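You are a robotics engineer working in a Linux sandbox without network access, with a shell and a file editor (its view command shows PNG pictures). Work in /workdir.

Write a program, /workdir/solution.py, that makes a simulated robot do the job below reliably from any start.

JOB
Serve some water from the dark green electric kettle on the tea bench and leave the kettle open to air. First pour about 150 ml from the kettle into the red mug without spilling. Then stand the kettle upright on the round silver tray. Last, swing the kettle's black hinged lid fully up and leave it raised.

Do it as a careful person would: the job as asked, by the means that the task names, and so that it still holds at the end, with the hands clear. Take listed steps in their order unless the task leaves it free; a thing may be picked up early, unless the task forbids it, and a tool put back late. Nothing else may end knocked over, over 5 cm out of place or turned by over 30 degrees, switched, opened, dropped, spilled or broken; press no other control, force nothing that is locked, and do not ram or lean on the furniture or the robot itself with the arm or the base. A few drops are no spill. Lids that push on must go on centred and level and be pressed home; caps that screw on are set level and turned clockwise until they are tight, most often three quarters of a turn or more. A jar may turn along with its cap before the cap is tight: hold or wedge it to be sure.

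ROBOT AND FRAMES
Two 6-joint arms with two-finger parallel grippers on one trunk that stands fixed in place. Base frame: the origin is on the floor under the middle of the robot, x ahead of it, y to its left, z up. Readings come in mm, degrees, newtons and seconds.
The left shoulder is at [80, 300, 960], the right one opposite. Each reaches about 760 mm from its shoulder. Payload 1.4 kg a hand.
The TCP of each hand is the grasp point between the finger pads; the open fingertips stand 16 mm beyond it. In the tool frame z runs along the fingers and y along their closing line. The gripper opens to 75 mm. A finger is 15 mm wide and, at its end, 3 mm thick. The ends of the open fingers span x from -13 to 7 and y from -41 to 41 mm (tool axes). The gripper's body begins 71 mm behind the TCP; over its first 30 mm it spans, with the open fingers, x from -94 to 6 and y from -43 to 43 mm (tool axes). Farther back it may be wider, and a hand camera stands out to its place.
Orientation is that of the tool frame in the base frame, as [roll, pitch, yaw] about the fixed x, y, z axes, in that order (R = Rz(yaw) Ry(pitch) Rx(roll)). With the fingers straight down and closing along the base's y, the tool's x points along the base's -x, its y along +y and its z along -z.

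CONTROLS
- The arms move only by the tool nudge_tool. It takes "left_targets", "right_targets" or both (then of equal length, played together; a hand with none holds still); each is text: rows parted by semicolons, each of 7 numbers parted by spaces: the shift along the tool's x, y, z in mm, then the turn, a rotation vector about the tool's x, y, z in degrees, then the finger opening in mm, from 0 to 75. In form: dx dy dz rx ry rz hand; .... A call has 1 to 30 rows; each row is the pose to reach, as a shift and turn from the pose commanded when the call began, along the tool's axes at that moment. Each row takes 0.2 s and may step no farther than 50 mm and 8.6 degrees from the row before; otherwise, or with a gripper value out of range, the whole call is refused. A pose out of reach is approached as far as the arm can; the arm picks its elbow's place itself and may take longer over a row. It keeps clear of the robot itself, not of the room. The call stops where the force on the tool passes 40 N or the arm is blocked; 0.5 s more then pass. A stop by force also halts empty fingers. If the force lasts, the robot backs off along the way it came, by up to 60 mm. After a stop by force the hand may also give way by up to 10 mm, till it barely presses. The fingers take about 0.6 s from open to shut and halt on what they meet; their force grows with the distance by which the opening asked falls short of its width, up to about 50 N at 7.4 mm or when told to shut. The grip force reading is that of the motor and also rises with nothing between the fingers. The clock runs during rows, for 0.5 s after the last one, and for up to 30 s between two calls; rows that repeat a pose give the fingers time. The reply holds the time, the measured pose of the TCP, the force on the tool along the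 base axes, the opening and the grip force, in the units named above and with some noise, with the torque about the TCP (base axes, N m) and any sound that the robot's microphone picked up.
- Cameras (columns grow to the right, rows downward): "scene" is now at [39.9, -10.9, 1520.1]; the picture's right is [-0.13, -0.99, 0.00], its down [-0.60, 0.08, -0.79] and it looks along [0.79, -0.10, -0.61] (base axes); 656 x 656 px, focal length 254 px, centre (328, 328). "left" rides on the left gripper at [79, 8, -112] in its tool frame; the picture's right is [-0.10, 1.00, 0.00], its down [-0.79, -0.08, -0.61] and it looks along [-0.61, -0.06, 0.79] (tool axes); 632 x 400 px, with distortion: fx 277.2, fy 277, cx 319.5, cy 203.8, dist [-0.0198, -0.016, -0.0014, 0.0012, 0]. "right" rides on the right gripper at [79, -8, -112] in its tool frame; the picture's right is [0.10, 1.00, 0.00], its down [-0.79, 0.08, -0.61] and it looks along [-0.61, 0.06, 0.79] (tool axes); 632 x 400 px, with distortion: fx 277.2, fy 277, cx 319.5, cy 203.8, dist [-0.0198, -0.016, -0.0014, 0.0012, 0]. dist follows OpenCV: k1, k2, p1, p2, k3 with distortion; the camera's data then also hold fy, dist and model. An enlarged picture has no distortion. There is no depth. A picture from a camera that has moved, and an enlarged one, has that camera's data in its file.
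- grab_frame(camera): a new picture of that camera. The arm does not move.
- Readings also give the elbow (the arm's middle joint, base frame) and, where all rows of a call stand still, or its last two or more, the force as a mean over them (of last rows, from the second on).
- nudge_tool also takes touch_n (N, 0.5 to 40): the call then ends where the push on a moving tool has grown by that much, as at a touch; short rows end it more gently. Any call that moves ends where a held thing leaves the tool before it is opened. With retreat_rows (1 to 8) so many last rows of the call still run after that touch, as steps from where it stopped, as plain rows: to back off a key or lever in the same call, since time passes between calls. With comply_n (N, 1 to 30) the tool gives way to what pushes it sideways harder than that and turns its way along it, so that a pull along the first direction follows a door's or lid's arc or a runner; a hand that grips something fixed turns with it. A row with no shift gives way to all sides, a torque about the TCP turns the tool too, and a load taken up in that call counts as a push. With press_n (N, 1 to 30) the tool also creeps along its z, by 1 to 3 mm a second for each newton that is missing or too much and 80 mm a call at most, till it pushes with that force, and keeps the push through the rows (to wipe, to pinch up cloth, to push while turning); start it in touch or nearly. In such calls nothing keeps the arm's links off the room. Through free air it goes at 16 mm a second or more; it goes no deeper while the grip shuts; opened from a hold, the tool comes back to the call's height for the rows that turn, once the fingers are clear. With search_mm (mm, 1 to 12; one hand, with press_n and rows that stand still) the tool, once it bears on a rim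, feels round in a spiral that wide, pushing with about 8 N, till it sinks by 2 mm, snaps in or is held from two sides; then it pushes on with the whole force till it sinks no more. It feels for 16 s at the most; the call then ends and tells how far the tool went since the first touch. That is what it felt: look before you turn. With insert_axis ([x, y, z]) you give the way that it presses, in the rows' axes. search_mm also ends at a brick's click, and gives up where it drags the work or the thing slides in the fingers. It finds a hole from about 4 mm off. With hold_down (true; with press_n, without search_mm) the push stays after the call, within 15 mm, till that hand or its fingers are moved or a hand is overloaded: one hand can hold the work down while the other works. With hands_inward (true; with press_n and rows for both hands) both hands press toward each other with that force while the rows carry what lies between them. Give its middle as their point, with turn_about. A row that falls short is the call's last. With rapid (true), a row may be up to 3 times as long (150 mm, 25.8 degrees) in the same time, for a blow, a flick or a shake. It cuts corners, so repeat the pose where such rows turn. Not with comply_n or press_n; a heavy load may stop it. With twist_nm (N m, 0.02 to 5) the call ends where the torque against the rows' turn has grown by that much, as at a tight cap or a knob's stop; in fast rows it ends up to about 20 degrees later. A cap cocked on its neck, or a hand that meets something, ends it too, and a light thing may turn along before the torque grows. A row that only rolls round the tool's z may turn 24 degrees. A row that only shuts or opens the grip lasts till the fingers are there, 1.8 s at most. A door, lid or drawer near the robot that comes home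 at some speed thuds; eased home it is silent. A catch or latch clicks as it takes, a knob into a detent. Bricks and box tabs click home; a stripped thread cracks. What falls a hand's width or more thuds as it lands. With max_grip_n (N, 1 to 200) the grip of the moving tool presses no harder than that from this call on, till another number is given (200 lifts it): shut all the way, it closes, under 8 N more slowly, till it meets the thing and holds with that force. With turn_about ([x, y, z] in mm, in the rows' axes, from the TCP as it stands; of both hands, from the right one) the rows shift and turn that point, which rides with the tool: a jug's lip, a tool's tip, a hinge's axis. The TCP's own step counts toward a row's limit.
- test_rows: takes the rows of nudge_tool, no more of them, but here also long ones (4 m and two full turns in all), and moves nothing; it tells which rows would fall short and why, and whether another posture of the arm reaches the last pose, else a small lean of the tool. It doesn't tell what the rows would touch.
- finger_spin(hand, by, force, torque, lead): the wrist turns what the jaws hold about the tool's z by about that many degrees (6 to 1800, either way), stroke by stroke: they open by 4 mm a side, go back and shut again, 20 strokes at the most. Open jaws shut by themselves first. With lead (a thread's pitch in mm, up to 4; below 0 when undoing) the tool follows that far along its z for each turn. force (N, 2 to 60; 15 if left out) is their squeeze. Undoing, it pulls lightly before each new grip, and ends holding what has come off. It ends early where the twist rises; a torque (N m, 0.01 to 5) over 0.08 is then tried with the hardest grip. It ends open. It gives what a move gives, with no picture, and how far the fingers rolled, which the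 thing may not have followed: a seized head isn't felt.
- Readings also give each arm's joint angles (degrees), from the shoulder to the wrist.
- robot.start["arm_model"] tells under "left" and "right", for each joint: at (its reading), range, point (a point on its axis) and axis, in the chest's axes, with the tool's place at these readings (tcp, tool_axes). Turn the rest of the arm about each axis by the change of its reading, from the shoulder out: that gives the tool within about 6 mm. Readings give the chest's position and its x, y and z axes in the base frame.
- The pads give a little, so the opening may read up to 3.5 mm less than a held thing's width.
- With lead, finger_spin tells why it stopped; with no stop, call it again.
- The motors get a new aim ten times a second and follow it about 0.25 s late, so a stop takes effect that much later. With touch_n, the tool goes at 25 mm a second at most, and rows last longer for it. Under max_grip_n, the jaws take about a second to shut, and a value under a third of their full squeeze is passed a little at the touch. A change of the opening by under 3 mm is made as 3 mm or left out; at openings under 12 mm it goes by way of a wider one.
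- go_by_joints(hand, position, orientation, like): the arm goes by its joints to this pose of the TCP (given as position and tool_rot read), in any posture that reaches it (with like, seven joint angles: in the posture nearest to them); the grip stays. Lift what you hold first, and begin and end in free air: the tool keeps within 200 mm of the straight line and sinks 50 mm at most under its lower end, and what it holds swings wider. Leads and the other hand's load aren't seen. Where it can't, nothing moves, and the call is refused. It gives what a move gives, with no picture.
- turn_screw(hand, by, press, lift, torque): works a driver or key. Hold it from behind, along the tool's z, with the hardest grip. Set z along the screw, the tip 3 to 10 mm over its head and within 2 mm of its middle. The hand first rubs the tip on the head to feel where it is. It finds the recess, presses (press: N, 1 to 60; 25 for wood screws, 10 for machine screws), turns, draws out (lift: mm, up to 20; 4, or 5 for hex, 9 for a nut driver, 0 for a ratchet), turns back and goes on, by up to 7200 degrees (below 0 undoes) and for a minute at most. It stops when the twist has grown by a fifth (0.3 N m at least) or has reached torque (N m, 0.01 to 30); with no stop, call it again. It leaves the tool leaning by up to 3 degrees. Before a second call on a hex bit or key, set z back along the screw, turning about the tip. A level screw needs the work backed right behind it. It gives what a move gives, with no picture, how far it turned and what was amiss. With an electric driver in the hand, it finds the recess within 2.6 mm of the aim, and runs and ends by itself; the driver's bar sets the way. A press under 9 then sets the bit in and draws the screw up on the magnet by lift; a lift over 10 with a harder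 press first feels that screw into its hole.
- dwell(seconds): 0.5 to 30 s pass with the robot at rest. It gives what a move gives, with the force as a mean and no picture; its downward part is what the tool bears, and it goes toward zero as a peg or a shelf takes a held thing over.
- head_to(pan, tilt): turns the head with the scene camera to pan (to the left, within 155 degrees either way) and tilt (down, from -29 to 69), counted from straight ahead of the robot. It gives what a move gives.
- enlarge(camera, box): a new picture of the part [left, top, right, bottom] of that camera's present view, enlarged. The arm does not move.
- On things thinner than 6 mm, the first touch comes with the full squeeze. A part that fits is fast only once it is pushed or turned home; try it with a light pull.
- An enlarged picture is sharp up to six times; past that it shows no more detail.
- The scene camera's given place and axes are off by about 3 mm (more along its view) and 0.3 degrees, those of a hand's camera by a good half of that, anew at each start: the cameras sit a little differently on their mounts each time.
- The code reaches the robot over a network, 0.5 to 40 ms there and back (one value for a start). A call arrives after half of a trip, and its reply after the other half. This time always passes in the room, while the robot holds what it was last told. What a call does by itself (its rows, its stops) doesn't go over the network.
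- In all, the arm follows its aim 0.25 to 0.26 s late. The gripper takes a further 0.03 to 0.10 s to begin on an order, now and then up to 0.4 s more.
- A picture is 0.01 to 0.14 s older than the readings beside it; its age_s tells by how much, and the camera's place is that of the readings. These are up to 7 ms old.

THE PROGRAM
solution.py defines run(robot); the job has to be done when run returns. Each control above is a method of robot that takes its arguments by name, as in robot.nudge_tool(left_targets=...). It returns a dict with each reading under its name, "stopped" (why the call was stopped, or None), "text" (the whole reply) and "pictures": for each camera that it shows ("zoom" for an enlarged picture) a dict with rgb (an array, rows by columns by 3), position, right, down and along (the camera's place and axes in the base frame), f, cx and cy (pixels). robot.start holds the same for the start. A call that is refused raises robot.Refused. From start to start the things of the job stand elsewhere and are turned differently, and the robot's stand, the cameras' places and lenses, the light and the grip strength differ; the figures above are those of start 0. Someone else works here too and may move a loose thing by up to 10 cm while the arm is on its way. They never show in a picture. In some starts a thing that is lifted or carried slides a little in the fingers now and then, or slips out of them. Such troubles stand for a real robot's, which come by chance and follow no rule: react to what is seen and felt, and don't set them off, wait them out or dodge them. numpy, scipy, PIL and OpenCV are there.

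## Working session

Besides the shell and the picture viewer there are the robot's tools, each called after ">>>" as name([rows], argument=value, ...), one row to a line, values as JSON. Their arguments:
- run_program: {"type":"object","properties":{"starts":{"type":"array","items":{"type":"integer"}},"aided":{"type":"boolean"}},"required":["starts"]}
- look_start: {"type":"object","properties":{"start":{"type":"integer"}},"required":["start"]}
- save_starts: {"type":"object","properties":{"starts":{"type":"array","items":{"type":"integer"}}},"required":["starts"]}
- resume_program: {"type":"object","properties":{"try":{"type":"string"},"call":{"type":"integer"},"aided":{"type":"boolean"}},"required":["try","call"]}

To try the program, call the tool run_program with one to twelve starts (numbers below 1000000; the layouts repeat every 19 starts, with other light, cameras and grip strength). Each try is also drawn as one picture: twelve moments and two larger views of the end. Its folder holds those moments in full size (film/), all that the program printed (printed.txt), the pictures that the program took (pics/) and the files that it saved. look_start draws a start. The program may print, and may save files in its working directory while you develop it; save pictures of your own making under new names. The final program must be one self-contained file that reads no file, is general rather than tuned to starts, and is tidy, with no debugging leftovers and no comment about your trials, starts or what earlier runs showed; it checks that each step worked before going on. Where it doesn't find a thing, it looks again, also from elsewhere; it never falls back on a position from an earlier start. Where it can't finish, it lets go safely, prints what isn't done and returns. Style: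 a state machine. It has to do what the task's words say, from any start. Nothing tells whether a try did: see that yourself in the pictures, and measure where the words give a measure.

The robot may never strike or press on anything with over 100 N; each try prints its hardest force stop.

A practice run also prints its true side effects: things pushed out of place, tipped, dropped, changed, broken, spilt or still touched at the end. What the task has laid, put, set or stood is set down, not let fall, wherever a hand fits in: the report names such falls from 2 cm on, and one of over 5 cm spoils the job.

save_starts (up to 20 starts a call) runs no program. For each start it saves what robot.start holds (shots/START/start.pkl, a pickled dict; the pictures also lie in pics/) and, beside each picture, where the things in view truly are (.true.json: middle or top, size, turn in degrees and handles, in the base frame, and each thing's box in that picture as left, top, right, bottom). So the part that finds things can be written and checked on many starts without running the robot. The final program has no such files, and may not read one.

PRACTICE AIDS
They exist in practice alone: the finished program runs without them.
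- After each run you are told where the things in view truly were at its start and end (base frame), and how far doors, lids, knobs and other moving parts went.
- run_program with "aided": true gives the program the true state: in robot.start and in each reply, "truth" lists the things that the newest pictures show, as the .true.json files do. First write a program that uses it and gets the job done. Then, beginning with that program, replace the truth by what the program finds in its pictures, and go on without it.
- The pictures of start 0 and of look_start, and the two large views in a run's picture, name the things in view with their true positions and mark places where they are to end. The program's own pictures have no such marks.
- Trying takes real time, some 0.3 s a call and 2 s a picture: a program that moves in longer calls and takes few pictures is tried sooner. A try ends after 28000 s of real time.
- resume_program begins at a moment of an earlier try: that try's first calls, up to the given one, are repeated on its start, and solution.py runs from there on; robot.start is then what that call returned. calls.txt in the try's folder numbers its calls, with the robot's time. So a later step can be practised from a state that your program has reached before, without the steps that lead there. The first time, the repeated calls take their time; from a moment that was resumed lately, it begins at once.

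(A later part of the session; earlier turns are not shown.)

>>> run_program(starts=[210,211,212,213,214,215,216,217,218,219])

```text
start 210: the program ran to its end; ended at 313 s after 192 calls; force stops 0; side effects: none; picture: runs/051_start210/film.png
truly, at the start (base frame, mm): kettle middle [550.0, 149.0, 1018.0], turned -90.0 degrees; mug middle [531.0, -308.0, 969.0], turned 104.0 degrees; serving tray top [550.0, -60.0, 922.0], turned 0.0 degrees; kettle lid middle [551.0, 177.0, 1119.0], turned to -0.0 degrees (shut 0.0, open 82.0); kettle switch middle [453.0, 125.0, 942.0], turned to -0.0 degrees (shut 0.0, open 14.0); saucer middle [670.0, 280.0, 928.0], turned -115.0 degrees; spoons drawer middle [528.0, 121.0, 764.0], slid to 0.0 (shut 0.0, open 336.0); tokens drawer middle [528.0, -330.0, 764.0], slid to 0.0 (shut 0.0, open 336.0); tea glass middle [660.0, -380.0, 966.0], turned 150.0 degrees; serving tray middle [550.0, -60.0, 930.0], turned 0.0 degrees
truly, at the end (base frame, mm): kettle middle [532.0, -86.0, 1022.0], turned -116.0 degrees; mug middle [531.0, -308.0, 969.0], turned 104.0 degrees; serving tray top [550.0, -60.0, 922.0], turned 0.0 degrees; kettle lid middle [523.0, -106.0, 1180.0], turned to 81.8 degrees (shut 0.0, open 82.0)
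truly, parts that move: kettle lid turns from 0 (shut) to 82 (open) degrees: -0 at the start, -0 to 82 on the way, 81.8 at the end; kettle switch turns from 0 (shut) to 14 (open) degrees: -0 at the start, -0 to -0 on the way, 0 at the end; spoons drawer slides from 0 (shut) to 336 (open) mm: 0 at the start, 0 to 0 on the way, 0 at the end; tokens drawer slides from 0 (shut) to 336 (open) mm: 0 at the start, 0 to 0 on the way, 0 at the end; coffee plate dial turns from 0 (shut) to 160 (open) degrees: 0 at the start, 0 to 0 on the way, 0 at the end; coffee plunger slides from 0 (shut) to 12 (open) mm: -0 at the start, -0 to -0 on the way, -0 at the end; sugar plunger slides from 0 (shut) to 12 (open) mm: -0 at the start, -0 to -0 on the way, -0 at the end; tea plunger slides from 0 (shut) to 12 (open) mm: -0 at the start, -0 to -0 on the way, -0 at the end
Done: about 146 ml poured.

start 211: the program ran to its end; ended at 313 s after 191 calls; force stops 0; side effects: none; picture: runs/051_start211/film.png
truly, at the start (base frame, mm): kettle middle [568.0, 227.0, 1018.0], turned -88.0 degrees; mug middle [620.0, -337.0, 969.0], turned -106.0 degrees; serving tray top [572.0, -102.0, 922.0], turned 88.0 degrees; kettle lid middle [568.0, 255.0, 1119.0], turned to -0.0 degrees (shut 0.0, open 82.0); kettle switch middle [472.0, 200.0, 942.0], turned to -0.0 degrees (shut 0.0, open 14.0); serving tray middle [572.0, -102.0, 930.0], turned 88.0 degrees; tokens drawer middle [628.0, -330.0, 764.0], slid to 0.0 (shut 0.0, open 336.0); spoons drawer middle [628.0, 121.0, 764.0], slid to 0.0 (shut 0.0, open 336.0)
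truly, at the end (base frame, mm): kettle middle [549.0, -133.0, 1022.0], turned -116.0 degrees; mug middle [620.0, -337.0, 969.0], turned -106.0 degrees; kettle lid middle [540.0, -153.0, 1180.0], turned to 81.8 degrees (shut 0.0, open 82.0)
truly, parts that move: kettle lid turns from 0 (shut) to 82 (open) degrees: -0 at the start, -0 to 81.8 on the way, 81.8 at the end; kettle switch turns from 0 (shut) to 14 (open) degrees: -0 at the start, -0 to -0 on the way, 0 at the end; tokens drawer slides from 0 (shut) to 336 (open) mm: 0 at the start, 0 to 0 on the way, 0 at the end; spoons drawer slides from 0 (shut) to 336 (open) mm: 0 at the start, 0 to 0 on the way, 0 at the end; coffee plate dial turns from 0 (shut) to 160 (open) degrees: 0 at the start, 0 to 0 on the way, 0 at the end; coffee plunger slides from 0 (shut) to 12 (open) mm: -0 at the start, -0 to -0 on the way, -0 at the end
Done: about 146 ml poured.

start 212: the program ran to its end; ended at 323 s after 194 calls; force stops 0; side effects: none; picture: runs/051_start212/film.png
truly, at the start (base frame, mm): kettle middle [595.0, 215.0, 1018.0], turned -179.0 degrees; mug middle [638.0, -206.0, 969.0], turned -165.0 degrees; serving tray top [611.0, -8.0, 922.0], turned 88.0 degrees; kettle lid middle [623.0, 214.0, 1119.0], turned to -0.0 degrees (shut 0.0, open 82.0); kettle switch middle [569.0, 311.0, 942.0], turned to -0.0 degrees (shut 0.0, open 14.0); tokens drawer middle [628.0, -230.0, 764.0], slid to 0.0 (shut 0.0, open 336.0); spoons drawer middle [628.0, 221.0, 764.0], slid to 0.0 (shut 0.0, open 336.0); serving tray middle [611.0, -8.0, 930.0], turned 88.0 degrees
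truly, at the end (base frame, mm): kettle middle [591.0, 179.0, 1018.0], turned -101.0 degrees; mug middle [638.0, -206.0, 969.0], turned -165.0 degrees; serving tray top [611.0, -8.0, 922.0], turned 88.0 degrees; kettle lid middle [597.0, 207.0, 1119.0], turned to -0.0 degrees (shut 0.0, open 82.0); kettle switch middle [491.0, 174.0, 942.0], turned to 0.0 degrees (shut 0.0, open 14.0)
truly, parts that move: kettle lid turns from 0 (shut) to 82 (open) degrees: -0 at the start, -0 to -0 on the way, -0 at the end; kettle switch turns from 0 (shut) to 14 (open) degrees: -0 at the start, -0 to -0 on the way, 0 at the end; tokens drawer slides from 0 (shut) to 336 (open) mm: 0 at the start, 0 to 0 on the way, 0 at the end; spoons drawer slides from 0 (shut) to 336 (open) mm: 0 at the start, 0 to 0 on the way, 0 at the end; coffee plunger slides from 0 (shut) to 12 (open) mm: -0 at the start, -0 to -0 on the way, -0 at the end; coffee plate dial turns from 0 (shut) to 160 (open) degrees: 0 at the start, 0 to 0 on the way, 0 at the end; sugar plunger slides from 0 (shut) to 12 (open) mm: -0 at the start, -0 to -0 on the way, -0 at the end
Trouble in take: stopped in row 30 (right hand): the arm was blocked; the commanded pose is now the measured one
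Trouble in put_back: row 5 (row 5: the arm can't take that pose from this posture; short by 6.0 mm and 1.0 degrees)
Trouble in take: stopped in row 30 (right hand): the arm was blocked; the commanded pose is now the measured one
Trouble in put_back: row 4 (row 4: the arm can't take that pose from this posture; short by 5.0 mm and 1.0 degrees)
Trouble in take: stopped in row 30 (right hand): the arm was blocked; the commanded pose is now the measured one
Trouble in put_back: row 4 (row 4: the arm can't take that pose from this posture; short by 6.0 mm and 1.0 degrees)
Trouble in take: stopped in row 30 (right hand): the arm was blocked; the commanded pose is now the measured one
Trouble in put_back: row 6 (row 6: the arm can't take that pose from this posture; short by 15.0 mm and 2.0 degrees)
Not done: pouring the water into the mug
Not done: standing the kettle on the tray
Not done: raising the lid

start 213: the program ran to its end; ended at 434 s after 272 calls; force stops 0; side effects: none; picture: runs/051_start213/film.png
truly, at the start (base frame, mm): kettle middle [502.0, 183.0, 1018.0], turned 91.0 degrees; mug middle [565.0, -303.0, 969.0], turned -91.0 degrees; serving tray top [550.0, -60.0, 922.0], turned 0.0 degrees; kettle lid middle [501.0, 155.0, 1119.0], turned to -0.0 degrees (shut 0.0, open 82.0); kettle switch middle [598.0, 209.0, 942.0], turned to -0.0 degrees (shut 0.0, open 14.0); saucer middle [670.0, 280.0, 928.0], turned -115.0 degrees; spoons drawer middle [528.0, 121.0, 764.0], slid to 0.0 (shut 0.0, open 336.0); tokens drawer middle [528.0, -330.0, 764.0], slid to 0.0 (shut 0.0, open 336.0); tea glass middle [660.0, -380.0, 966.0], turned 150.0 degrees; serving tray middle [550.0, -60.0, 930.0], turned 0.0 degrees
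truly, at the end (base frame, mm): kettle middle [531.0, -87.0, 1022.0], turned -117.0 degrees; mug middle [565.0, -303.0, 969.0], turned -91.0 degrees; serving tray top [550.0, -60.0, 922.0], turned 0.0 degrees; kettle lid middle [522.0, -106.0, 1180.0], turned to 81.9 degrees (shut 0.0, open 82.0)
truly, parts that move: kettle lid turns from 0 (shut) to 82 (open) degrees: -0 at the start, -0 to 82 on the way, 81.9 at the end; kettle switch turns from 0 (shut) to 14 (open) degrees: -0 at the start, -0 to -0 on the way, 0 at the end; spoons drawer slides from 0 (shut) to 336 (open) mm: 0 at the start, 0 to 0 on the way, 0 at the end; tokens drawer slides from 0 (shut) to 336 (open) mm: 0 at the start, 0 to 0 on the way, 0 at the end; gas knob turns from 0 (shut) to 160 (open) degrees: 0 at the start, 0 to 0 on the way, 0 at the end; coffee plate dial turns from 0 (shut) to 160 (open) degrees: 0 at the start, 0 to 0 on the way, 0 at the end; sugar plunger slides from 0 (shut) to 12 (open) mm: -0 at the start, -0 to -0 on the way, -0 at the end; mill crank turns from 0 (shut) to 360 (open) degrees: -0 at the start, -0 to -0 on the way, -0 at the end
Done: about 158 ml poured.

start 214: the program ran to its end; ended at 351 s after 215 calls; force stops 0; side effects: none; picture: runs/051_start214/film.png
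truly, at the start (base frame, mm): kettle middle [457.0, 227.0, 1018.0], turned -163.0 degrees; mug middle [526.0, -318.0, 969.0], turned 71.0 degrees; serving tray top [494.0, -93.0, 922.0], turned 14.0 degrees; kettle lid middle [484.0, 234.0, 1119.0], turned to -0.0 degrees (shut 0.0, open 82.0); kettle switch middle [406.0, 312.0, 942.0], turned to -0.0 degrees (shut 0.0, open 14.0); saucer middle [670.0, 230.0, 928.0], turned -115.0 degrees; tokens drawer middle [528.0, -380.0, 764.0], slid to 0.0 (shut 0.0, open 336.0); spoons drawer middle [528.0, 71.0, 764.0], slid to 0.0 (shut 0.0, open 336.0); tea glass middle [660.0, -430.0, 966.0], turned 150.0 degrees; serving tray middle [494.0, -93.0, 930.0], turned 14.0 degrees
truly, at the end (base frame, mm): kettle middle [476.0, -120.0, 1022.0], turned -114.0 degrees; mug middle [526.0, -318.0, 969.0], turned 71.0 degrees; serving tray top [494.0, -93.0, 922.0], turned 14.0 degrees; kettle lid middle [467.0, -140.0, 1180.0], turned to 81.8 degrees (shut 0.0, open 82.0)
truly, parts that move: kettle lid turns from 0 (shut) to 82 (open) degrees: -0 at the start, -0 to 82 on the way, 81.8 at the end; kettle switch turns from 0 (shut) to 14 (open) degrees: -0 at the start, -0 to -0 on the way, 0 at the end; tokens drawer slides from 0 (shut) to 336 (open) mm: 0 at the start, 0 to 0 on the way, 0 at the end; spoons drawer slides from 0 (shut) to 336 (open) mm: 0 at the start, 0 to 0 on the way, 0 at the end; coffee plate dial turns from 0 (shut) to 160 (open) degrees: 0 at the start, 0 to 0 on the way, 0 at the end; sugar plunger slides from 0 (shut) to 12 (open) mm: -0 at the start, -0 to -0 on the way, -0 at the end; coffee plunger slides from 0 (shut) to 12 (open) mm: -0 at the start, -0 to -0 on the way, -0 at the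 end
Done: about 142 ml poured.

start 215: the program ran to its end; ended at 306 s after 188 calls; force stops 0; side effects: none; picture: runs/051_start215/film.png
truly, at the start (base frame, mm): kettle middle [500.0, 199.0, 1018.0], turned -90.0 degrees; mug middle [473.0, -250.0, 969.0], turned 158.0 degrees; serving tray top [500.0, -10.0, 922.0], turned 0.0 degrees; kettle lid middle [501.0, 227.0, 1119.0], turned to -0.0 degrees (shut 0.0, open 82.0); kettle switch middle [403.0, 175.0, 942.0], turned to -0.0 degrees (shut 0.0, open 14.0); saucer middle [620.0, 330.0, 928.0], turned -115.0 degrees; spoons drawer middle [478.0, 171.0, 764.0], slid to 0.0 (shut 0.0, open 336.0); serving tray middle [500.0, -10.0, 930.0], turned 0.0 degrees; tea glass middle [610.0, -330.0, 966.0], turned 150.0 degrees; tokens drawer middle [478.0, -280.0, 764.0], slid to 0.0 (shut 0.0, open 336.0); coffee cup middle [731.0, 280.0, 948.0], turned -180.0 degrees; coffee pot middle [693.0, 438.0, 972.0], turned -65.0 degrees
truly, at the end (base frame, mm): kettle middle [484.0, -40.0, 1022.0], turned -112.0 degrees; mug middle [473.0, -250.0, 969.0], turned 158.0 degrees; serving tray top [500.0, -10.0, 922.0], turned 0.0 degrees; kettle lid middle [476.0, -61.0, 1180.0], turned to 81.9 degrees (shut 0.0, open 82.0); tea glass middle [610.0, -330.0, 966.0], turned 150.0 degrees
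truly, parts that move: kettle lid turns from 0 (shut) to 82 (open) degrees: -0 at the start, -0 to 82 on the way, 81.9 at the end; kettle switch turns from 0 (shut) to 14 (open) degrees: -0 at the start, -0 to -0 on the way, 0 at the end; spoons drawer slides from 0 (shut) to 336 (open) mm: 0 at the start, 0 to 0 on the way, 0 at the end; tokens drawer slides from 0 (shut) to 336 (open) mm: 0 at the start, 0 to 0 on the way, 0 at the end; coffee plate dial turns from 0 (shut) to 160 (open) degrees: 0 at the start, 0 to 0 on the way, 0 at the end; coffee plunger slides from 0 (shut) to 12 (open) mm: -0 at the start, -0 to -0 on the way, -0 at the end; sugar plunger slides from 0 (shut) to 12 (open) mm: -0 at the start, -0 to -0 on the way, -0 at the end; tea plunger slides from 0 (shut) to 12 (open) mm: -0 at the start, -0 to -0 on the way, -0 at the end
Done: about 146 ml poured.

start 216: the program ran to its end; ended at 337 s after 210 calls; force stops 0; side effects: none; picture: runs/051_start216/film.png
truly, at the start (base frame, mm): kettle middle [525.0, 274.0, 1018.0], turned -178.0 degrees; mug middle [599.0, -282.0, 969.0], turned 17.0 degrees; serving tray top [650.0, -60.0, 922.0], turned 0.0 degrees; kettle lid middle [553.0, 274.0, 1119.0], turned to -0.0 degrees (shut 0.0, open 82.0); kettle switch middle [497.0, 370.0, 942.0], turned to -0.0 degrees (shut 0.0, open 14.0); tokens drawer middle [628.0, -330.0, 764.0], slid to 0.0 (shut 0.0, open 336.0); spoons drawer middle [628.0, 121.0, 764.0], slid to 0.0 (shut 0.0, open 336.0); saucer middle [770.0, 280.0, 928.0], turned -115.0 degrees; serving tray middle [650.0, -60.0, 930.0], turned 0.0 degrees
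truly, at the end (base frame, mm): kettle middle [618.0, -79.0, 1022.0], turned -123.0 degrees; mug middle [599.0, -282.0, 969.0], turned 17.0 degrees; kettle lid middle [606.0, -98.0, 1180.0], turned to 81.9 degrees (shut 0.0, open 82.0)
truly, parts that move: kettle lid turns from 0 (shut) to 82 (open) degrees: -0 at the start, -0 to 82 on the way, 81.9 at the end; kettle switch turns from 0 (shut) to 14 (open) degrees: -0 at the start, -0 to -0 on the way, 0 at the end; tokens drawer slides from 0 (shut) to 336 (open) mm: 0 at the start, 0 to 0 on the way, 0 at the end; spoons drawer slides from 0 (shut) to 336 (open) mm: 0 at the start, 0 to 0 on the way, 0 at the end; coffee plunger slides from 0 (shut) to 12 (open) mm: -0 at the start, -0 to -0 on the way, -0 at the end; sugar plunger slides from 0 (shut) to 12 (open) mm: -0 at the start, -0 to -0 on the way, -0 at the end; tea plunger slides from 0 (shut) to 12 (open) mm: -0 at the start, -0 to -0 on the way, -0 at the end
Done: about 147 ml poured.

start 217: the program ran to its end; ended at 380 s after 228 calls; force stops 0; side effects: none; picture: runs/051_start217/film.png
truly, at the start (base frame, mm): kettle middle [438.0, 260.0, 1018.0], turned 166.0 degrees; mug middle [485.0, -309.0, 969.0], turned -87.0 degrees; serving tray top [488.0, -102.0, 922.0], turned -85.0 degrees; kettle lid middle [466.0, 253.0, 1119.0], turned to -0.0 degrees (shut 0.0, open 82.0); kettle switch middle [438.0, 360.0, 942.0], turned to -0.0 degrees (shut 0.0, open 14.0); saucer middle [670.0, 330.0, 928.0], turned -115.0 degrees; spoons drawer middle [528.0, 171.0, 764.0], slid to 0.0 (shut 0.0, open 336.0); tokens drawer middle [528.0, -280.0, 764.0], slid to 0.0 (shut 0.0, open 336.0)
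truly, at the end (base frame, mm): kettle middle [467.0, -130.0, 1022.0], turned -114.0 degrees; mug middle [485.0, -309.0, 969.0], turned -87.0 degrees; serving tray top [488.0, -102.0, 922.0], turned -85.0 degrees; kettle lid middle [459.0, -150.0, 1180.0], turned to 81.9 degrees (shut 0.0, open 82.0)
truly, parts that move: kettle lid turns from 0 (shut) to 82 (open) degrees: -0 at the start, -0 to 82 on the way, 81.9 at the end; kettle switch turns from 0 (shut) to 14 (open) degrees: -0 at the start, -0 to -0 on the way, 0 at the end; spoons drawer slides from 0 (shut) to 336 (open) mm: 0 at the start, 0 to 0 on the way, 0 at the end; tokens drawer slides from 0 (shut) to 336 (open) mm: 0 at the start, 0 to 0 on the way, 0 at the end; sugar plunger slides from 0 (shut) to 12 (open) mm: -0 at the start, -0 to -0 on the way, -0 at the end
Done: about 150 ml poured.

start 218: the program ran to its end; ended at 429 s after 269 calls; force stops 0; side effects: none; picture: runs/051_start218/film.png
truly, at the start (base frame, mm): kettle middle [443.0, 250.0, 1018.0], turned 92.0 degrees; mug middle [485.0, -245.0, 969.0], turned 179.0 degrees; serving tray top [438.0, -21.0, 922.0], turned 100.0 degrees; kettle lid middle [443.0, 222.0, 1119.0], turned to -0.0 degrees (shut 0.0, open 82.0); kettle switch middle [539.0, 277.0, 942.0], turned to -0.0 degrees (shut 0.0, open 14.0); saucer middle [670.0, 280.0, 928.0], turned -115.0 degrees; tokens drawer middle [528.0, -330.0, 764.0], slid to 0.0 (shut 0.0, open 336.0); serving tray middle [438.0, -21.0, 930.0], turned 100.0 degrees; spoons drawer middle [528.0, 121.0, 764.0], slid to 0.0 (shut 0.0, open 336.0); tea glass middle [660.0, -380.0, 966.0], turned 150.0 degrees
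truly, at the end (base frame, mm): kettle middle [438.0, -48.0, 1022.0], turned -101.0 degrees; mug middle [485.0, -245.0, 969.0], turned 178.0 degrees; serving tray top [438.0, -21.0, 922.0], turned 100.0 degrees; kettle lid middle [434.0, -70.0, 1180.0], turned to 82.0 degrees (shut 0.0, open 82.0)
truly, parts that move: kettle lid turns from 0 (shut) to 82 (open) degrees: -0 at the start, -0 to 82 on the way, 82 at the end; kettle switch turns from 0 (shut) to 14 (open) degrees: -0 at the start, -0 to -0 on the way, 0 at the end; tokens drawer slides from 0 (shut) to 336 (open) mm: 0 at the start, 0 to 0 on the way, 0 at the end; spoons drawer slides from 0 (shut) to 336 (open) mm: 0 at the start, 0 to 0 on the way, 0 at the end; gas knob turns from 0 (shut) to 160 (open) degrees: 0 at the start, 0 to 0 on the way, 0 at the end; coffee plate dial turns from 0 (shut) to 160 (open) degrees: 0 at the start, 0 to 0 on the way, 0 at the end
Done: about 146 ml poured.

start 219: the program ran to its end; ended at 342 s after 208 calls; force stops 0; side effects: none; picture: runs/051_start219/film.png
truly, at the start (base frame, mm): kettle middle [502.0, 139.0, 1018.0], turned -174.0 degrees; mug middle [530.0, -331.0, 969.0], turned 140.0 degrees; serving tray top [600.0, -110.0, 922.0], turned 0.0 degrees; kettle lid middle [530.0, 141.0, 1119.0], turned to -0.0 degrees (shut 0.0, open 82.0); kettle switch middle [469.0, 233.0, 942.0], turned to -0.0 degrees (shut 0.0, open 14.0); tokens drawer middle [578.0, -380.0, 764.0], slid to 0.0 (shut 0.0, open 336.0); serving tray middle [600.0, -110.0, 930.0], turned 0.0 degrees; spoons drawer middle [578.0, 71.0, 764.0], slid to 0.0 (shut 0.0, open 336.0); saucer middle [720.0, 230.0, 928.0], turned -115.0 degrees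; tea glass middle [710.0, -430.0, 966.0], turned 150.0 degrees
truly, at the end (base frame, mm): kettle middle [569.0, -126.0, 1022.0], turned -128.0 degrees; mug middle [530.0, -331.0, 969.0], turned 140.0 degrees; kettle lid middle [556.0, -144.0, 1180.0], turned to 82.0 degrees (shut 0.0, open 82.0)
truly, parts that move: kettle lid turns from 0 (shut) to 82 (open) degrees: -0 at the start, -0 to 82 on the way, 82 at the end; kettle switch turns from 0 (shut) to 14 (open) degrees: -0 at the start, -0 to -0 on the way, 0 at the end; tokens drawer slides from 0 (shut) to 336 (open) mm: 0 at the start, 0 to 0 on the way, 0 at the end; spoons drawer slides from 0 (shut) to 336 (open) mm: 0 at the start, 0 to 0 on the way, 0 at the end; coffee plunger slides from 0 (shut) to 12 (open) mm: -0 at the start, -0 to -0 on the way, -0 at the end; sugar plunger slides from 0 (shut) to 12 (open) mm: -0 at the start, -0 to -0 on the way, -0 at the end; tea plunger slides from 0 (shut) to 12 (open) mm: -0 at the start, -0 to -0 on the way, -0 at the end
Done: about 143 ml poured.
```

View /workdir/runs/051_start212/film.png

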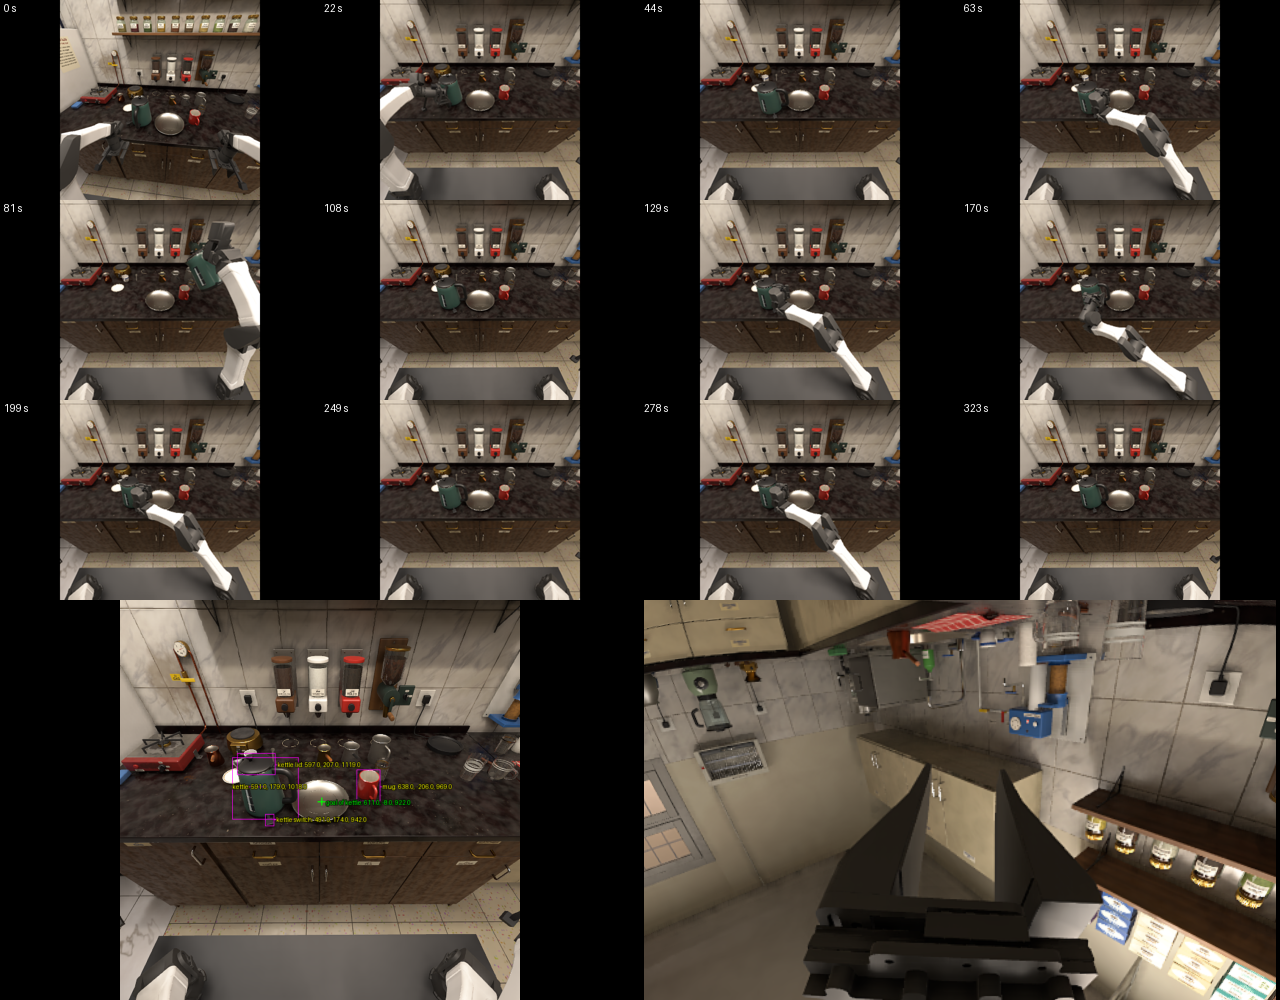

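```bash
cd /workdir && rm -rf src_051; cp -r src src_051; cp solution.py final_051.py; ls runs/051_start212; cut -c1-220 runs/051_start212/calls.txt | sed -n 25,85p; cat resume.sh; cat src/y_dev.py | head -120
```

```text
calls.txt
film
film.png
pics
printed.txt
solution.py
25 44.6 s head_to
26 44.6 s grab_frame
27 44.7 s enlarge
28 46.0 s enlarge
29 46.4 s enlarge
30 51.5 s nudge_tool
31 53.3 s nudge_tool
32 54.0 s nudge_tool
33 54.1 s enlarge
34 56.7 s nudge_tool
35 57.4 s nudge_tool
36 57.5 s enlarge
37 59.9 s nudge_tool
38 61.5 s nudge_tool
39 63.0 s nudge_tool
40 63.8 s nudge_tool
41 65.3 s nudge_tool
42 66.0 s nudge_tool
43 69.2 s nudge_tool
44 76.2 s nudge_tool
45 77.0 s nudge_tool
46 80.4 s nudge_tool
47 81.3 s nudge_tool
48 82.4 s nudge_tool
49 83.3 s nudge_tool
50 83.3 s enlarge
51 90.4 s nudge_tool
52 91.8 s nudge_tool
53 92.5 s nudge_tool
54 94.1 s nudge_tool
55 94.9 s nudge_tool
56 96.2 s nudge_tool
57 98.9 s nudge_tool
58 99.7 s nudge_tool
59 102.9 s nudge_tool
60 107.2 s nudge_tool
61 108.3 s head_to
62 108.3 s grab_frame
63 108.4 s enlarge
64 109.6 s enlarge
65 110.0 s enlarge
66 115.3 s nudge_tool
67 117.1 s nudge_tool
68 118.0 s nudge_tool
69 118.7 s nudge_tool
70 119.6 s nudge_tool
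71 119.6 s enlarge
72 122.0 s nudge_tool
73 122.8 s nudge_tool
74 123.5 s nudge_tool
75 124.3 s nudge_tool
76 124.3 s enlarge
77 126.8 s nudge_tool
78 127.5 s nudge_tool
79 128.2 s nudge_tool
80 129.0 s nudge_tool
81 130.5 s nudge_tool
82 132.1 s nudge_tool
83 132.8 s nudge_tool
84 134.3 s nudge_tool
85 136.1 s nudge_tool
#!/bin/bash
# resume.sh RUN STATE[:n] [extra files]
cd /workdir; run=$1; st=$2; shift 2
./build.sh src/y_dev.py "$@"
python3 - $run $st <<'P'
import sys,pickle,base64
name,_,n=sys.argv[2].partition(':')
c=[c for c in pickle.load(open('runs/%s/ckpt.pkl'%sys.argv[1],'rb')) if pickle.loads(c)['state']==name][int(n or 0)]
open('solution.py','a').write('\nRESUME = "%s"\n'%base64.b64encode(c).decode())
print('resume',sys.argv[1],'call',pickle.loads(c)['call'])
P

import pickle, inspect, time, traceback
np.set_printoptions(precision=1, suppress=True, linewidth=220)
MODEL = {"kettle c": (29, 0, 98), "kettle h": (122.6, 0, 113), "kettle lid c": (1, 0.5, 199), "kettle lid h": (-15, 0, 222),
         "kettle lid p": (59.3, 0, 199), "ax": (59.3, 100, 199), "kettle switch c": (53, -96.7, 22), "kettle switch h": (56, -101, 26), "kettle switch p": (34.2, -63, 22)}
D = {"n": 0, "calls": 0, "clock": 0, "fits": 0}

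def thing(name):
    t = [x for x in D.get("truth") or [] if x["name"] == name and "centre" in x]
    return t[0] if t else None

def true_kettle():
    p = {}
    for x in D.get("truth") or []:
        if x["name"].startswith("kettle") and "centre" in x:
            p[x["name"] + " c"] = x["centre"]
            p[x["name"] + " h"] = x["handles"][0]
            if "pivot" in x:
                p[x["name"] + " p"] = x["pivot"]
            if x["name"] == "kettle lid":
                p["ax"] = np.array(x["pivot"]) + 100 * np.array(x["axis"])
                if abs(x["now"]) > 1:
                    del p["kettle lid c"], p["kettle lid h"]
    if len(p) < 4:
        return None
    A = np.array([MODEL[k] for k in p], float)
    B = np.array([p[k] for k in p], float)
    R = Rotation.align_vectors(B - B.mean(0), A - A.mean(0))[0].as_matrix()
    return pose(R, B.mean(0) - R @ A.mean(0))

def true_mug():
    m = thing("mug")
    return None if m is None else np.array(m["centre"]) - 19.5 * heading(m["yaw"]) - 49 * UP

def say(*a):
    print("%4d %5.1f" % (D["calls"], D["clock"]), *a, file=LOG, flush=True)

def kdesc():
    K = true_kettle()
    if K is None: return ""
    lid = thing("kettle lid")
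    return "trueK %s yaw %.0f lean %.1f lid %s" % (K[:3, 3], bearing(K[:, 0]), lean(K), lid and lid["now"])

class Spy:
    def __init__(self, robot):
        self.r, self.start, self.Refused = robot, robot.start, robot.Refused
        D["truth"] = robot.start.get("truth")
    def __getattr__(self, name):
        def call(**k):
            D["calls"] += 1
            r = getattr(self.r, name)(**k)
            D["clock"] = r.get("clock", D["clock"])
            if r.get("truth"):
                names = {x["name"] for x in r["truth"]}
                D["truth"] = r["truth"] + [x for x in D["truth"] if x["name"] not in names and not x["name"].startswith("kettle")]
            if r.get("heard"): say("heard", r["heard"])
            if r.get("stopped"): say("STOPPED", r["stopped"])
            D["reply"] = r
            if "left_finger_force" in r: D["force"] = {s: r[s + "_finger_force"] for s in ("left", "right")}
            return r
        return call

_View_init = View.__init__
def _vi(self, picture, balls):
    _View_init(self, picture, balls); self.rgb, self.call = picture["rgb"], D["calls"]; self.png = cv2.imencode(".png", np.asarray(picture["rgb"]))[1]
View.__init__ = _vi

def overlay(view, model, T):
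    im = getattr(view, "im", None)
    if im is None: im = view.im = (255 * (np.asarray(view.rgb) / 255.) ** 0.75).astype(np.uint8)[:, :, ::-1].copy()
    off = np.linspace(-3, 3, 25)
    rows, peaks = view.edges(model, T, off)
    if len(rows):
        for (u, v), o in zip(view.project(apply(T, rows[:, :3])), (peaks @ np.exp(-0.5 * (off / 0.6) ** 2)) > 0.15):
            cv2.circle(im, (int(round(u * 4)), int(round(v * 4))), 4, (0, 255, 255) if o else (255, 0, 255), -1, cv2.LINE_AA, 2)
    cv2.imwrite("fit_%03d.jpg" % view.call, im)

_fit = fit
def fit(*a, **k):
    r = _fit(*a, **k); D.setdefault("last", []).append(r); return r

_best_fit = best_fit
def best_fit(view, model, guesses, *a, **k):
    D["last"] = []
    T = _best_fit(view, model, guesses, *a, **k)
    ev, share, B = max(D["last"], key=lambda r: r[0]); found, total = round(100 * share), 100
    name = getattr(model, "__name__", "kettle_model")[:-6]
    extra = ""
    if name == "kettle" and true_kettle() is not None:
        E = inv(true_kettle()) @ B
        extra = "vs true %s %s" % (apply(B, BAR) - apply(true_kettle(), BAR), rotvec(E[:3, :3]))
    if name == "mug" and true_mug() is not None:
        extra = "vs true %s" % (B[:3, 3] - true_mug())
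    say("  fit", inspect.stack()[1].function, name, "%d/%d ev%.0f" % (found, total, ev), "FAIL" if T is None else "", B[:3, 3], "moved %.0f/%.1f" % gap(guesses[0], B), extra)
    if name != "body": overlay(view, model, B)
    D.setdefault("dump", []).append(dict(call=view.call, who=inspect.stack()[1].function, name=name, lid=getattr(model, "keywords", {}).get("lid", 0), guesses=guesses, a=a, T=B, found=found, total=total,
        K=true_kettle(), mug=true_mug(), tray=thing("serving tray") and thing("serving tray")["centre"], frame=view.frame.copy(), f=view.f, centre=view.centre, balls=view.balls, png=view.png))
    return T
_water_in = water_in
def water_in(view, mug):
    r = _water_in(view, mug); j = D["job"]
    K, m = true_kettle(), true_mug()
    say("  WATER tilt %.1f" % j.tipping, np.array(r), "" if K is None or m is None else "lean %.1f spout %s" % (lean(K), rot(UP, -bearing(-K[:, 0] + K[:, 2])) @ (apply(K, SPOUT) - m)),
        "err", j.right.pose[:3, 3] - j.right.target[:3, 3])
    return r

_kettle_near = kettle_near
def kettle_near(view, place, lids):
    T = _kettle_near(view, place, lids); K = true_kettle()
    say("  NEAR", "None" if T is None else T[:3, 3], "" if T is None or K is None else "vs true %s %s" % ((T - K)[:3, 3], rotvec((inv(K) @ T)[:3, :3])), T is not None and len(lids) > 1 and "lid %d" % lid_angle(view, T))
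    if T is not None: overlay(view, partial(kettle_model, lid=lid_angle(view, T)), T)
    return T

def traced_call(cls, name, after=None):
    f = getattr(cls, name)
    def g(self, *a, **k):
        if after is None: say("==", name, kdesc()); checkpoint(self, name)
        r = f(self, *a, **k)
        if after: after(self, *a)
        return r
```

```bash
cd /workdir && sed -n 120,195p src/y_dev.py; ./build.sh src/y_dev.py; ls runs/051_start212/film
```

```text
        return r
    g.__name__ = name
    setattr(cls, name, g)

def armdesc(arm):
    return "%s pos %s err %s dq %s lag %.0f w %.1f F %.0f load %s" % (arm.side, arm.pose[:3, 3], arm.pose[:3, 3] - arm.target[:3, 3], arm.joints - arm.goal, gap(arm.reading, arm.command)[0], arm.width, D.get("force", {}).get(arm.side, 0), arm.load[:3])

for name in "prepare survey turn take put_back carry aim pour place unlatch swing recover give_up".split():
    if hasattr(Job, name): traced_call(Job, name)
traced_call(Arm, "follow", lambda arm, *a: say("    mv", armdesc(arm), kdesc() if arm in D["job"].engaged else ""))
traced_call(Arm, "fingers", lambda arm, o: say("  fingers", o, armdesc(arm), kdesc()))
traced_call(Arm, "correct", lambda arm, *e: say("  correct", arm.side, "bias", arm.bias))

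def flat(o):
    if isinstance(o, View): return ("View", {k: getattr(o, k) for k in ("frame", "f", "centre", "size", "balls")})
    return o

def checkpoint(job, name):
    own = lambda o, *skip: {k: flat(v) for k, v in vars(o).items() if k not in ("robot", "links", "arms", "prepare") + skip}
    D["ckpt"].append(pickle.dumps(dict(state=name, call=D["calls"], truth=D.get("truth"), job=own(job, "left", "right", "head", "layout", "engaged"), engaged={a.side: d for a, d in job.engaged.items()},
        left=own(job.left), right=own(job.right), head=own(job.head), layout=own(job.layout))))

def restored(robot):
    import base64
    c = pickle.loads(base64.b64decode(RESUME))
    def make(cls, d, **more):
        o = cls.__new__(cls)
        for k, v in d.items(): setattr(o, k, make(View, v[1]) if isinstance(v, tuple) and isinstance(v[0], str) and v[0] == "View" else v)
        vars(o).update(more); return o
    arms = tuple(make(Arm, c[s], robot=robot, links=Linkage(s)) for s in ("left", "right"))
    job = make(Job, c["job"], robot=robot, arms=arms, left=arms[0], right=arms[1], head=make(Head, c["head"], robot=robot, arms=arms), layout=make(Layout, c["layout"]),
               engaged={a: dict(c["engaged"])[a.side] for a in arms if a.side in c["engaged"]})
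    D["calls"] = c["call"]; D["truth"] = D["truth"] or c["truth"]
    job.prepare = getattr(job, globals().get("RESUME_STATE") or c["state"])
    return job

def run(robot):
    global LOG
    LOG = open("log.txt", "w")
    D.update(calls=0, clock=0, dump=[], ckpt=[])
    job = D["job"] = restored(Spy(robot)) if "RESUME" in globals() else Job(Spy(robot))
    try:
        job.run()
    except SystemExit:
        pass
    except Exception:
        traceback.print_exc(file=LOG); print("CRASH", traceback.format_exc()[-300:])
    say("end", kdesc())
    pickle.dump(D.get("dump"), open("dump.pkl", "wb"))
    pickle.dump(D["ckpt"], open("ckpt.pkl", "wb"))

_nudge = nudge
def nudge(robot, plans, **o):
    try:
        _nudge(robot, plans, **o)
    finally:
        if len(plans) > 1: say("  TUG", *[armdesc(a) for a in plans], kdesc())

Job.swings = Job.regrips = Job.turns = 0
_lih = Job.lid_in_hand
def lid_in_hand(self, e):
    r = _lih(self, e); say("  LID seen", r, kdesc()); return r
Job.lid_in_hand = lid_in_hand

_ko = Job.kettle_over
def kettle_over(self, view, mug, expected):
    D["last"] = []
    try:
        T = _ko(self, view, mug, expected)
    finally:
        L = D["last"]; w = max(L[1:], key=lambda r: r[0])
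        say("  fit pour kettle %d/100 ev%.0f wide %.2f ev%.0f" % (100 * L[0][1], L[0][0], w[1], w[0]))
    overlay(view, kettle_model, T)
    D["dump"].append(dict(call=view.call, who="pour", name="kettle", guesses=[expected], T=T, K=true_kettle(), mug=true_mug(), frame=view.frame.copy(), f=view.f, centre=view.centre, balls=view.balls, png=view.png))
    return T
Job.kettle_over = kettle_over
00_0s.png
01_22s.png
02_44s.png
03_63s.png
04_81s.png
05_108s.png
06_129s.png
07_170s.png
08_199s.png
09_249s.png
10_278s.png
11_323s.png
```

```bash
cd /workdir && cat dev/fz.py; cat dev/vlib.py | head -40; cat lg
```

```text
import sys; ARG=sys.argv[1:]; sys.argv=['x']
exec(open('/workdir/dev/t3.py').read())
import collections
def world(s,rng,move):
    K,m,tr,e=truth(s); base=[K[:3,3].copy(),m,tr]; R=[100,62,116]
    for _ in range(200):
        P=[p.copy() for p in base]
        if move is None: break
        P[move]+=rng.uniform(40,100)*heading(rng.uniform(0,360))
        if all(np.linalg.norm(P[move]-P[j])>R[move]+R[j] for j in range(3) if j!=move) and e+[78,45,90][move]<P[move][0]<e+260: break
    w=Layout(); n=lambda:np.r_[rng.normal(0,3,2),0]
    w.kettle,w.mug,w.tray,w.edge=standing(P[0]+n(),bearing(K[:,0])+rng.normal(0,2)),P[1]+n(),P[2]+n(),(heading(0),e+rng.normal(0,3))
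    return w
def sim(w,rng):
    n=0; bias=np.r_[rng.normal(0,5,2),0]
    while w.taking(RL,w.kettle)<=-min(n,4):
        n+=1
        if n>7: return 'LIVELOCK %s %d'%(w.kettle[:2,3].round(),bearing(w.kettle[:,0])),n
        try: arm,G,path=w.turn_for_taking(arms)
        except Trouble: return 'NOHAND %s %d'%(w.kettle[:2,3].round(),bearing(w.kettle[:,0])),n
        K=path[-1]; d=K[:3,3]-w.kettle[:3,3]; L=np.linalg.norm(d)+1e-6; a=wrap(bearing(K[:,0])-bearing(w.kettle[:,0])); w.kettle=standing(K[:3,3]-d/L*min(L,16)+bias+np.r_[rng.normal(0,2,2),0],bearing(K[:,0])-np.clip(a,-4,4)+rng.normal(0,1))
    H=inv(CARRY_GRIP); path=w.slide_to(carried(RL,np.zeros(3),w.lifting_spots(RL)[0])); e=w.ease(RL,[K@CARRY_GRIP for K in path])
    if min(RL.margin(RL.solve(K@CARRY_GRIP)) for K in path)<0: return 'SLIDE-REACH',n
    if e<-6: return 'SLIDE-HIT %d'%e,n
    w.kettle=path[-1]
    if sag(RL,RL.solve(w.kettle@CARRY_GRIP),H)>100: return 'SAG',n
    wr=w.pouring_wrist(RL,SPOUT)
    if min(RL.margin(RL.solve(pouring(RL,SPOUT,w.mug,t,wr)@CARRY_GRIP)) for t in (52,70,98))<2: return 'POUR %s'%w.mug[:2].round(),n
    try: K=w.landing(arms,H)
    except Trouble: return 'LAND %s'%w.tray[:2].round(),n
    w.kettle=K
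    for _ in range(2):
        if w.opening(arms,K)<0:
            try: w.kettle=K=w.turn_for_opening(arms)[2][-1]
            except Trouble: break
    if w.opening(arms,K)<0: return 'OPEN %s'%w.tray[:2].round(),n
    return 'ok',n
if __name__=='x' and ARG:
  move=None if ARG[0]=='n' else int(ARG[0]); C=collections.Counter(); T=[]
  for s in range(19):
    for t in range(int(ARG[1])):
        rng=np.random.default_rng([s,t]); w=world(s,rng,move); r,n=sim(w,rng); C[r.split()[0]]+=1; T.append(n)
        if r!='ok': print(s,t,r,n,flush=True)
  print(move,dict(C),'turns',np.bincount(T))
import pickle,sys,json,glob,os,time
for f in ('a_math','c_vision','d_things','e_arm','f_plan'):
    if os.path.exists('/workdir/src/%s.py'%f): exec(open('/workdir/src/%s.py'%f).read())
np.set_printoptions(precision=1,suppress=True,linewidth=200)
NONE=np.zeros((0,4))
def loadpic(f):
    c=json.load(open(f+'.json')); c['rgb']=cv2.imread(f+'.png')[:,:,::-1].copy()
    if 'dist' in c:
        Km=np.array([[c['f'],0,c['cx']],[0,c['fy'],c['cy']],[0,0,1]]); K2=Km.copy(); K2[1,1]=c['f']
        c['rgb']=cv2.undistort(c['rgb'],Km,np.array(c['dist'],float),None,K2)
    return c
def overlay(pic,view,items,S=1,gamma=0.7):
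    im=cv2.resize((255*(pic['rgb']/255.)**gamma).astype(np.uint8)[:,:,::-1],None,fx=S,fy=S,interpolation=cv2.INTER_CUBIC)
    for model,T,*col in items:
        off=np.linspace(-3,3,25)
        rows,peaks=view.edges(model,T,off)
        ok=(peaks@np.exp(-0.5*(off/0.6)**2))>0.15
        for (u,v),o in zip((view.project(apply(T,rows[:,:3]))+.5)*S-.5,ok):
            cv2.circle(im,(int(round(u*4)),int(round(v*4))),4,col[0] if col else (0,255,255) if o else (255,0,255),-1,cv2.LINE_AA,2)
    return im
def sheet(ims,cols,w,out='/tmp/m.png'):
    ims=[cv2.resize(i,(w,int(i.shape[0]*w/i.shape[1])),interpolation=cv2.INTER_AREA) for i in ims]
    rows=[ims[j:j+cols] for j in range(0,len(ims),cols)]
    hs=[max(i.shape[0] for i in r) for r in rows]
    W=np.zeros((sum(hs),cols*w,3),np.uint8)
    for j,r in enumerate(rows):
        for k,i in enumerate(r): W[sum(hs[:j]):sum(hs[:j])+i.shape[0],k*w:k*w+w]=i
    cv2.imwrite(out,W)
def diff(A,B):
    D=inv(A)@B
    return np.r_[D[:3,3],rotvec(D[:3,:3])]
def plot(curves,xr,yr,W=900,H=400,gx=10,gy=0.05):
    im=np.full((H,W,3),255,np.uint8)
    X=lambda x:int((x-xr[0])/(xr[1]-xr[0])*W); Y=lambda y:int(H-(y-yr[0])/(yr[1]-yr[0])*H)
    for x in np.arange(math.ceil(xr[0]/gx)*gx,xr[1],gx): cv2.line(im,(X(x),0),(X(x),H),(220,)*3); cv2.putText(im,'%g'%x,(X(x),H-4),0,.4,(0,0,0))
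    for y in np.arange(math.ceil(yr[0]/gy)*gy,yr[1],gy): cv2.line(im,(0,Y(y)),(W,Y(y)),(220,)*3); cv2.putText(im,'%.2f'%y,(0,Y(y)),0,.4,(0,0,0))
    for i,(x,y) in enumerate(curves):
        col=cv2.cvtColor(np.uint8([[[int(150*i/max(1,len(curves)-1)),255,200]]]),cv2.COLOR_HSV2BGR)[0,0].tolist()
        cv2.polylines(im,[np.array([[X(a),Y(b)] for a,b in zip(x,y)],np.int32)],False,col,1,cv2.LINE_AA)
    return im
#!/bin/bash
# lg RUN [pattern] : short log
grep -v "  mv \|fit mug_in\|fit pour\|kettle_near body\|correct" /workdir/runs/$1/log.txt | grep -E "${2:-.}" | sed -E 's/ +/ /g; s/\[ /[/g; s/dq \[[^]]*\]//; s/load \[[^]]*\]//' | cut -c1-${3:-170}
```

>>> run_program(starts=[212], aided=true)

```text
start 212: the program ran to its end; ended at 217 s after 120 calls; force stops 0; side effects: none; picture: runs/052_start212/film.png
truly, at the start (base frame, mm): kettle middle [595.0, 215.0, 1018.0], turned -179.0 degrees; mug middle [638.0, -206.0, 969.0], turned -165.0 degrees; serving tray top [611.0, -8.0, 922.0], turned 88.0 degrees; kettle lid middle [623.0, 214.0, 1119.0], turned to -0.0 degrees (shut 0.0, open 82.0); kettle switch middle [569.0, 311.0, 942.0], turned to -0.0 degrees (shut 0.0, open 14.0); tokens drawer middle [628.0, -230.0, 764.0], slid to 0.0 (shut 0.0, open 336.0); spoons drawer middle [628.0, 221.0, 764.0], slid to 0.0 (shut 0.0, open 336.0); serving tray middle [611.0, -8.0, 930.0], turned 88.0 degrees
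truly, at the end (base frame, mm): kettle middle [506.0, 186.0, 1018.0], turned -121.0 degrees; mug middle [638.0, -206.0, 969.0], turned -165.0 degrees; serving tray top [611.0, -8.0, 922.0], turned 88.0 degrees; kettle lid middle [521.0, 210.0, 1119.0], turned to -0.0 degrees (shut 0.0, open 82.0); kettle switch middle [411.0, 215.0, 942.0], turned to 0.0 degrees (shut 0.0, open 14.0)
truly, parts that move: kettle lid turns from 0 (shut) to 82 (open) degrees: -0 at the start, -0 to -0 on the way, -0 at the end; kettle switch turns from 0 (shut) to 14 (open) degrees: -0 at the start, -0 to -0 on the way, 0 at the end; tokens drawer slides from 0 (shut) to 336 (open) mm: 0 at the start, 0 to 0 on the way, 0 at the end; spoons drawer slides from 0 (shut) to 336 (open) mm: 0 at the start, 0 to 0 on the way, 0 at the end; coffee plunger slides from 0 (shut) to 12 (open) mm: -0 at the start, -0 to -0 on the way, -0 at the end; sugar plunger slides from 0 (shut) to 12 (open) mm: -0 at the start, -0 to -0 on the way, -0 at the end; coffee plate dial turns from 0 (shut) to 160 (open) degrees: 0 at the start, 0 to 0 on the way, 0 at the end; tea plunger slides from 0 (shut) to 12 (open) mm: -0 at the start, -0 to -0 on the way, -0 at the end
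Trouble in take: stopped in row 30 (right hand): the arm was blocked; the commanded pose is now the measured one
Trouble in put_back: row 5 (row 5: the arm can't take that pose from this posture; short by 10.0 mm and 1.0 degrees)
Trouble in take: stopped in row 30 (right hand): the arm was blocked; the commanded pose is now the measured one
Trouble in put_back: stopped in row 30 (right hand): the arm was blocked; the commanded pose is now the measured one
Trouble in put_back: stopped in row 16 (right hand): the arm was blocked; the commanded pose is now the measured one
Trouble in put_back: stopped in row 14 (right hand): the arm was blocked; the commanded pose is now the measured one
Trouble in put_back: stopped in row 14 (right hand): the arm was blocked; the commanded pose is now the measured one
Trouble in put_back: stopped in row 14 (right hand): the arm was blocked; the commanded pose is now the measured one
Trouble in put_back: stopped in row 14 (right hand): the arm was blocked; the commanded pose is now the measured one
Not done: pouring the water into the mug
Not done: standing the kettle on the tray
Not done: raising the lid
```

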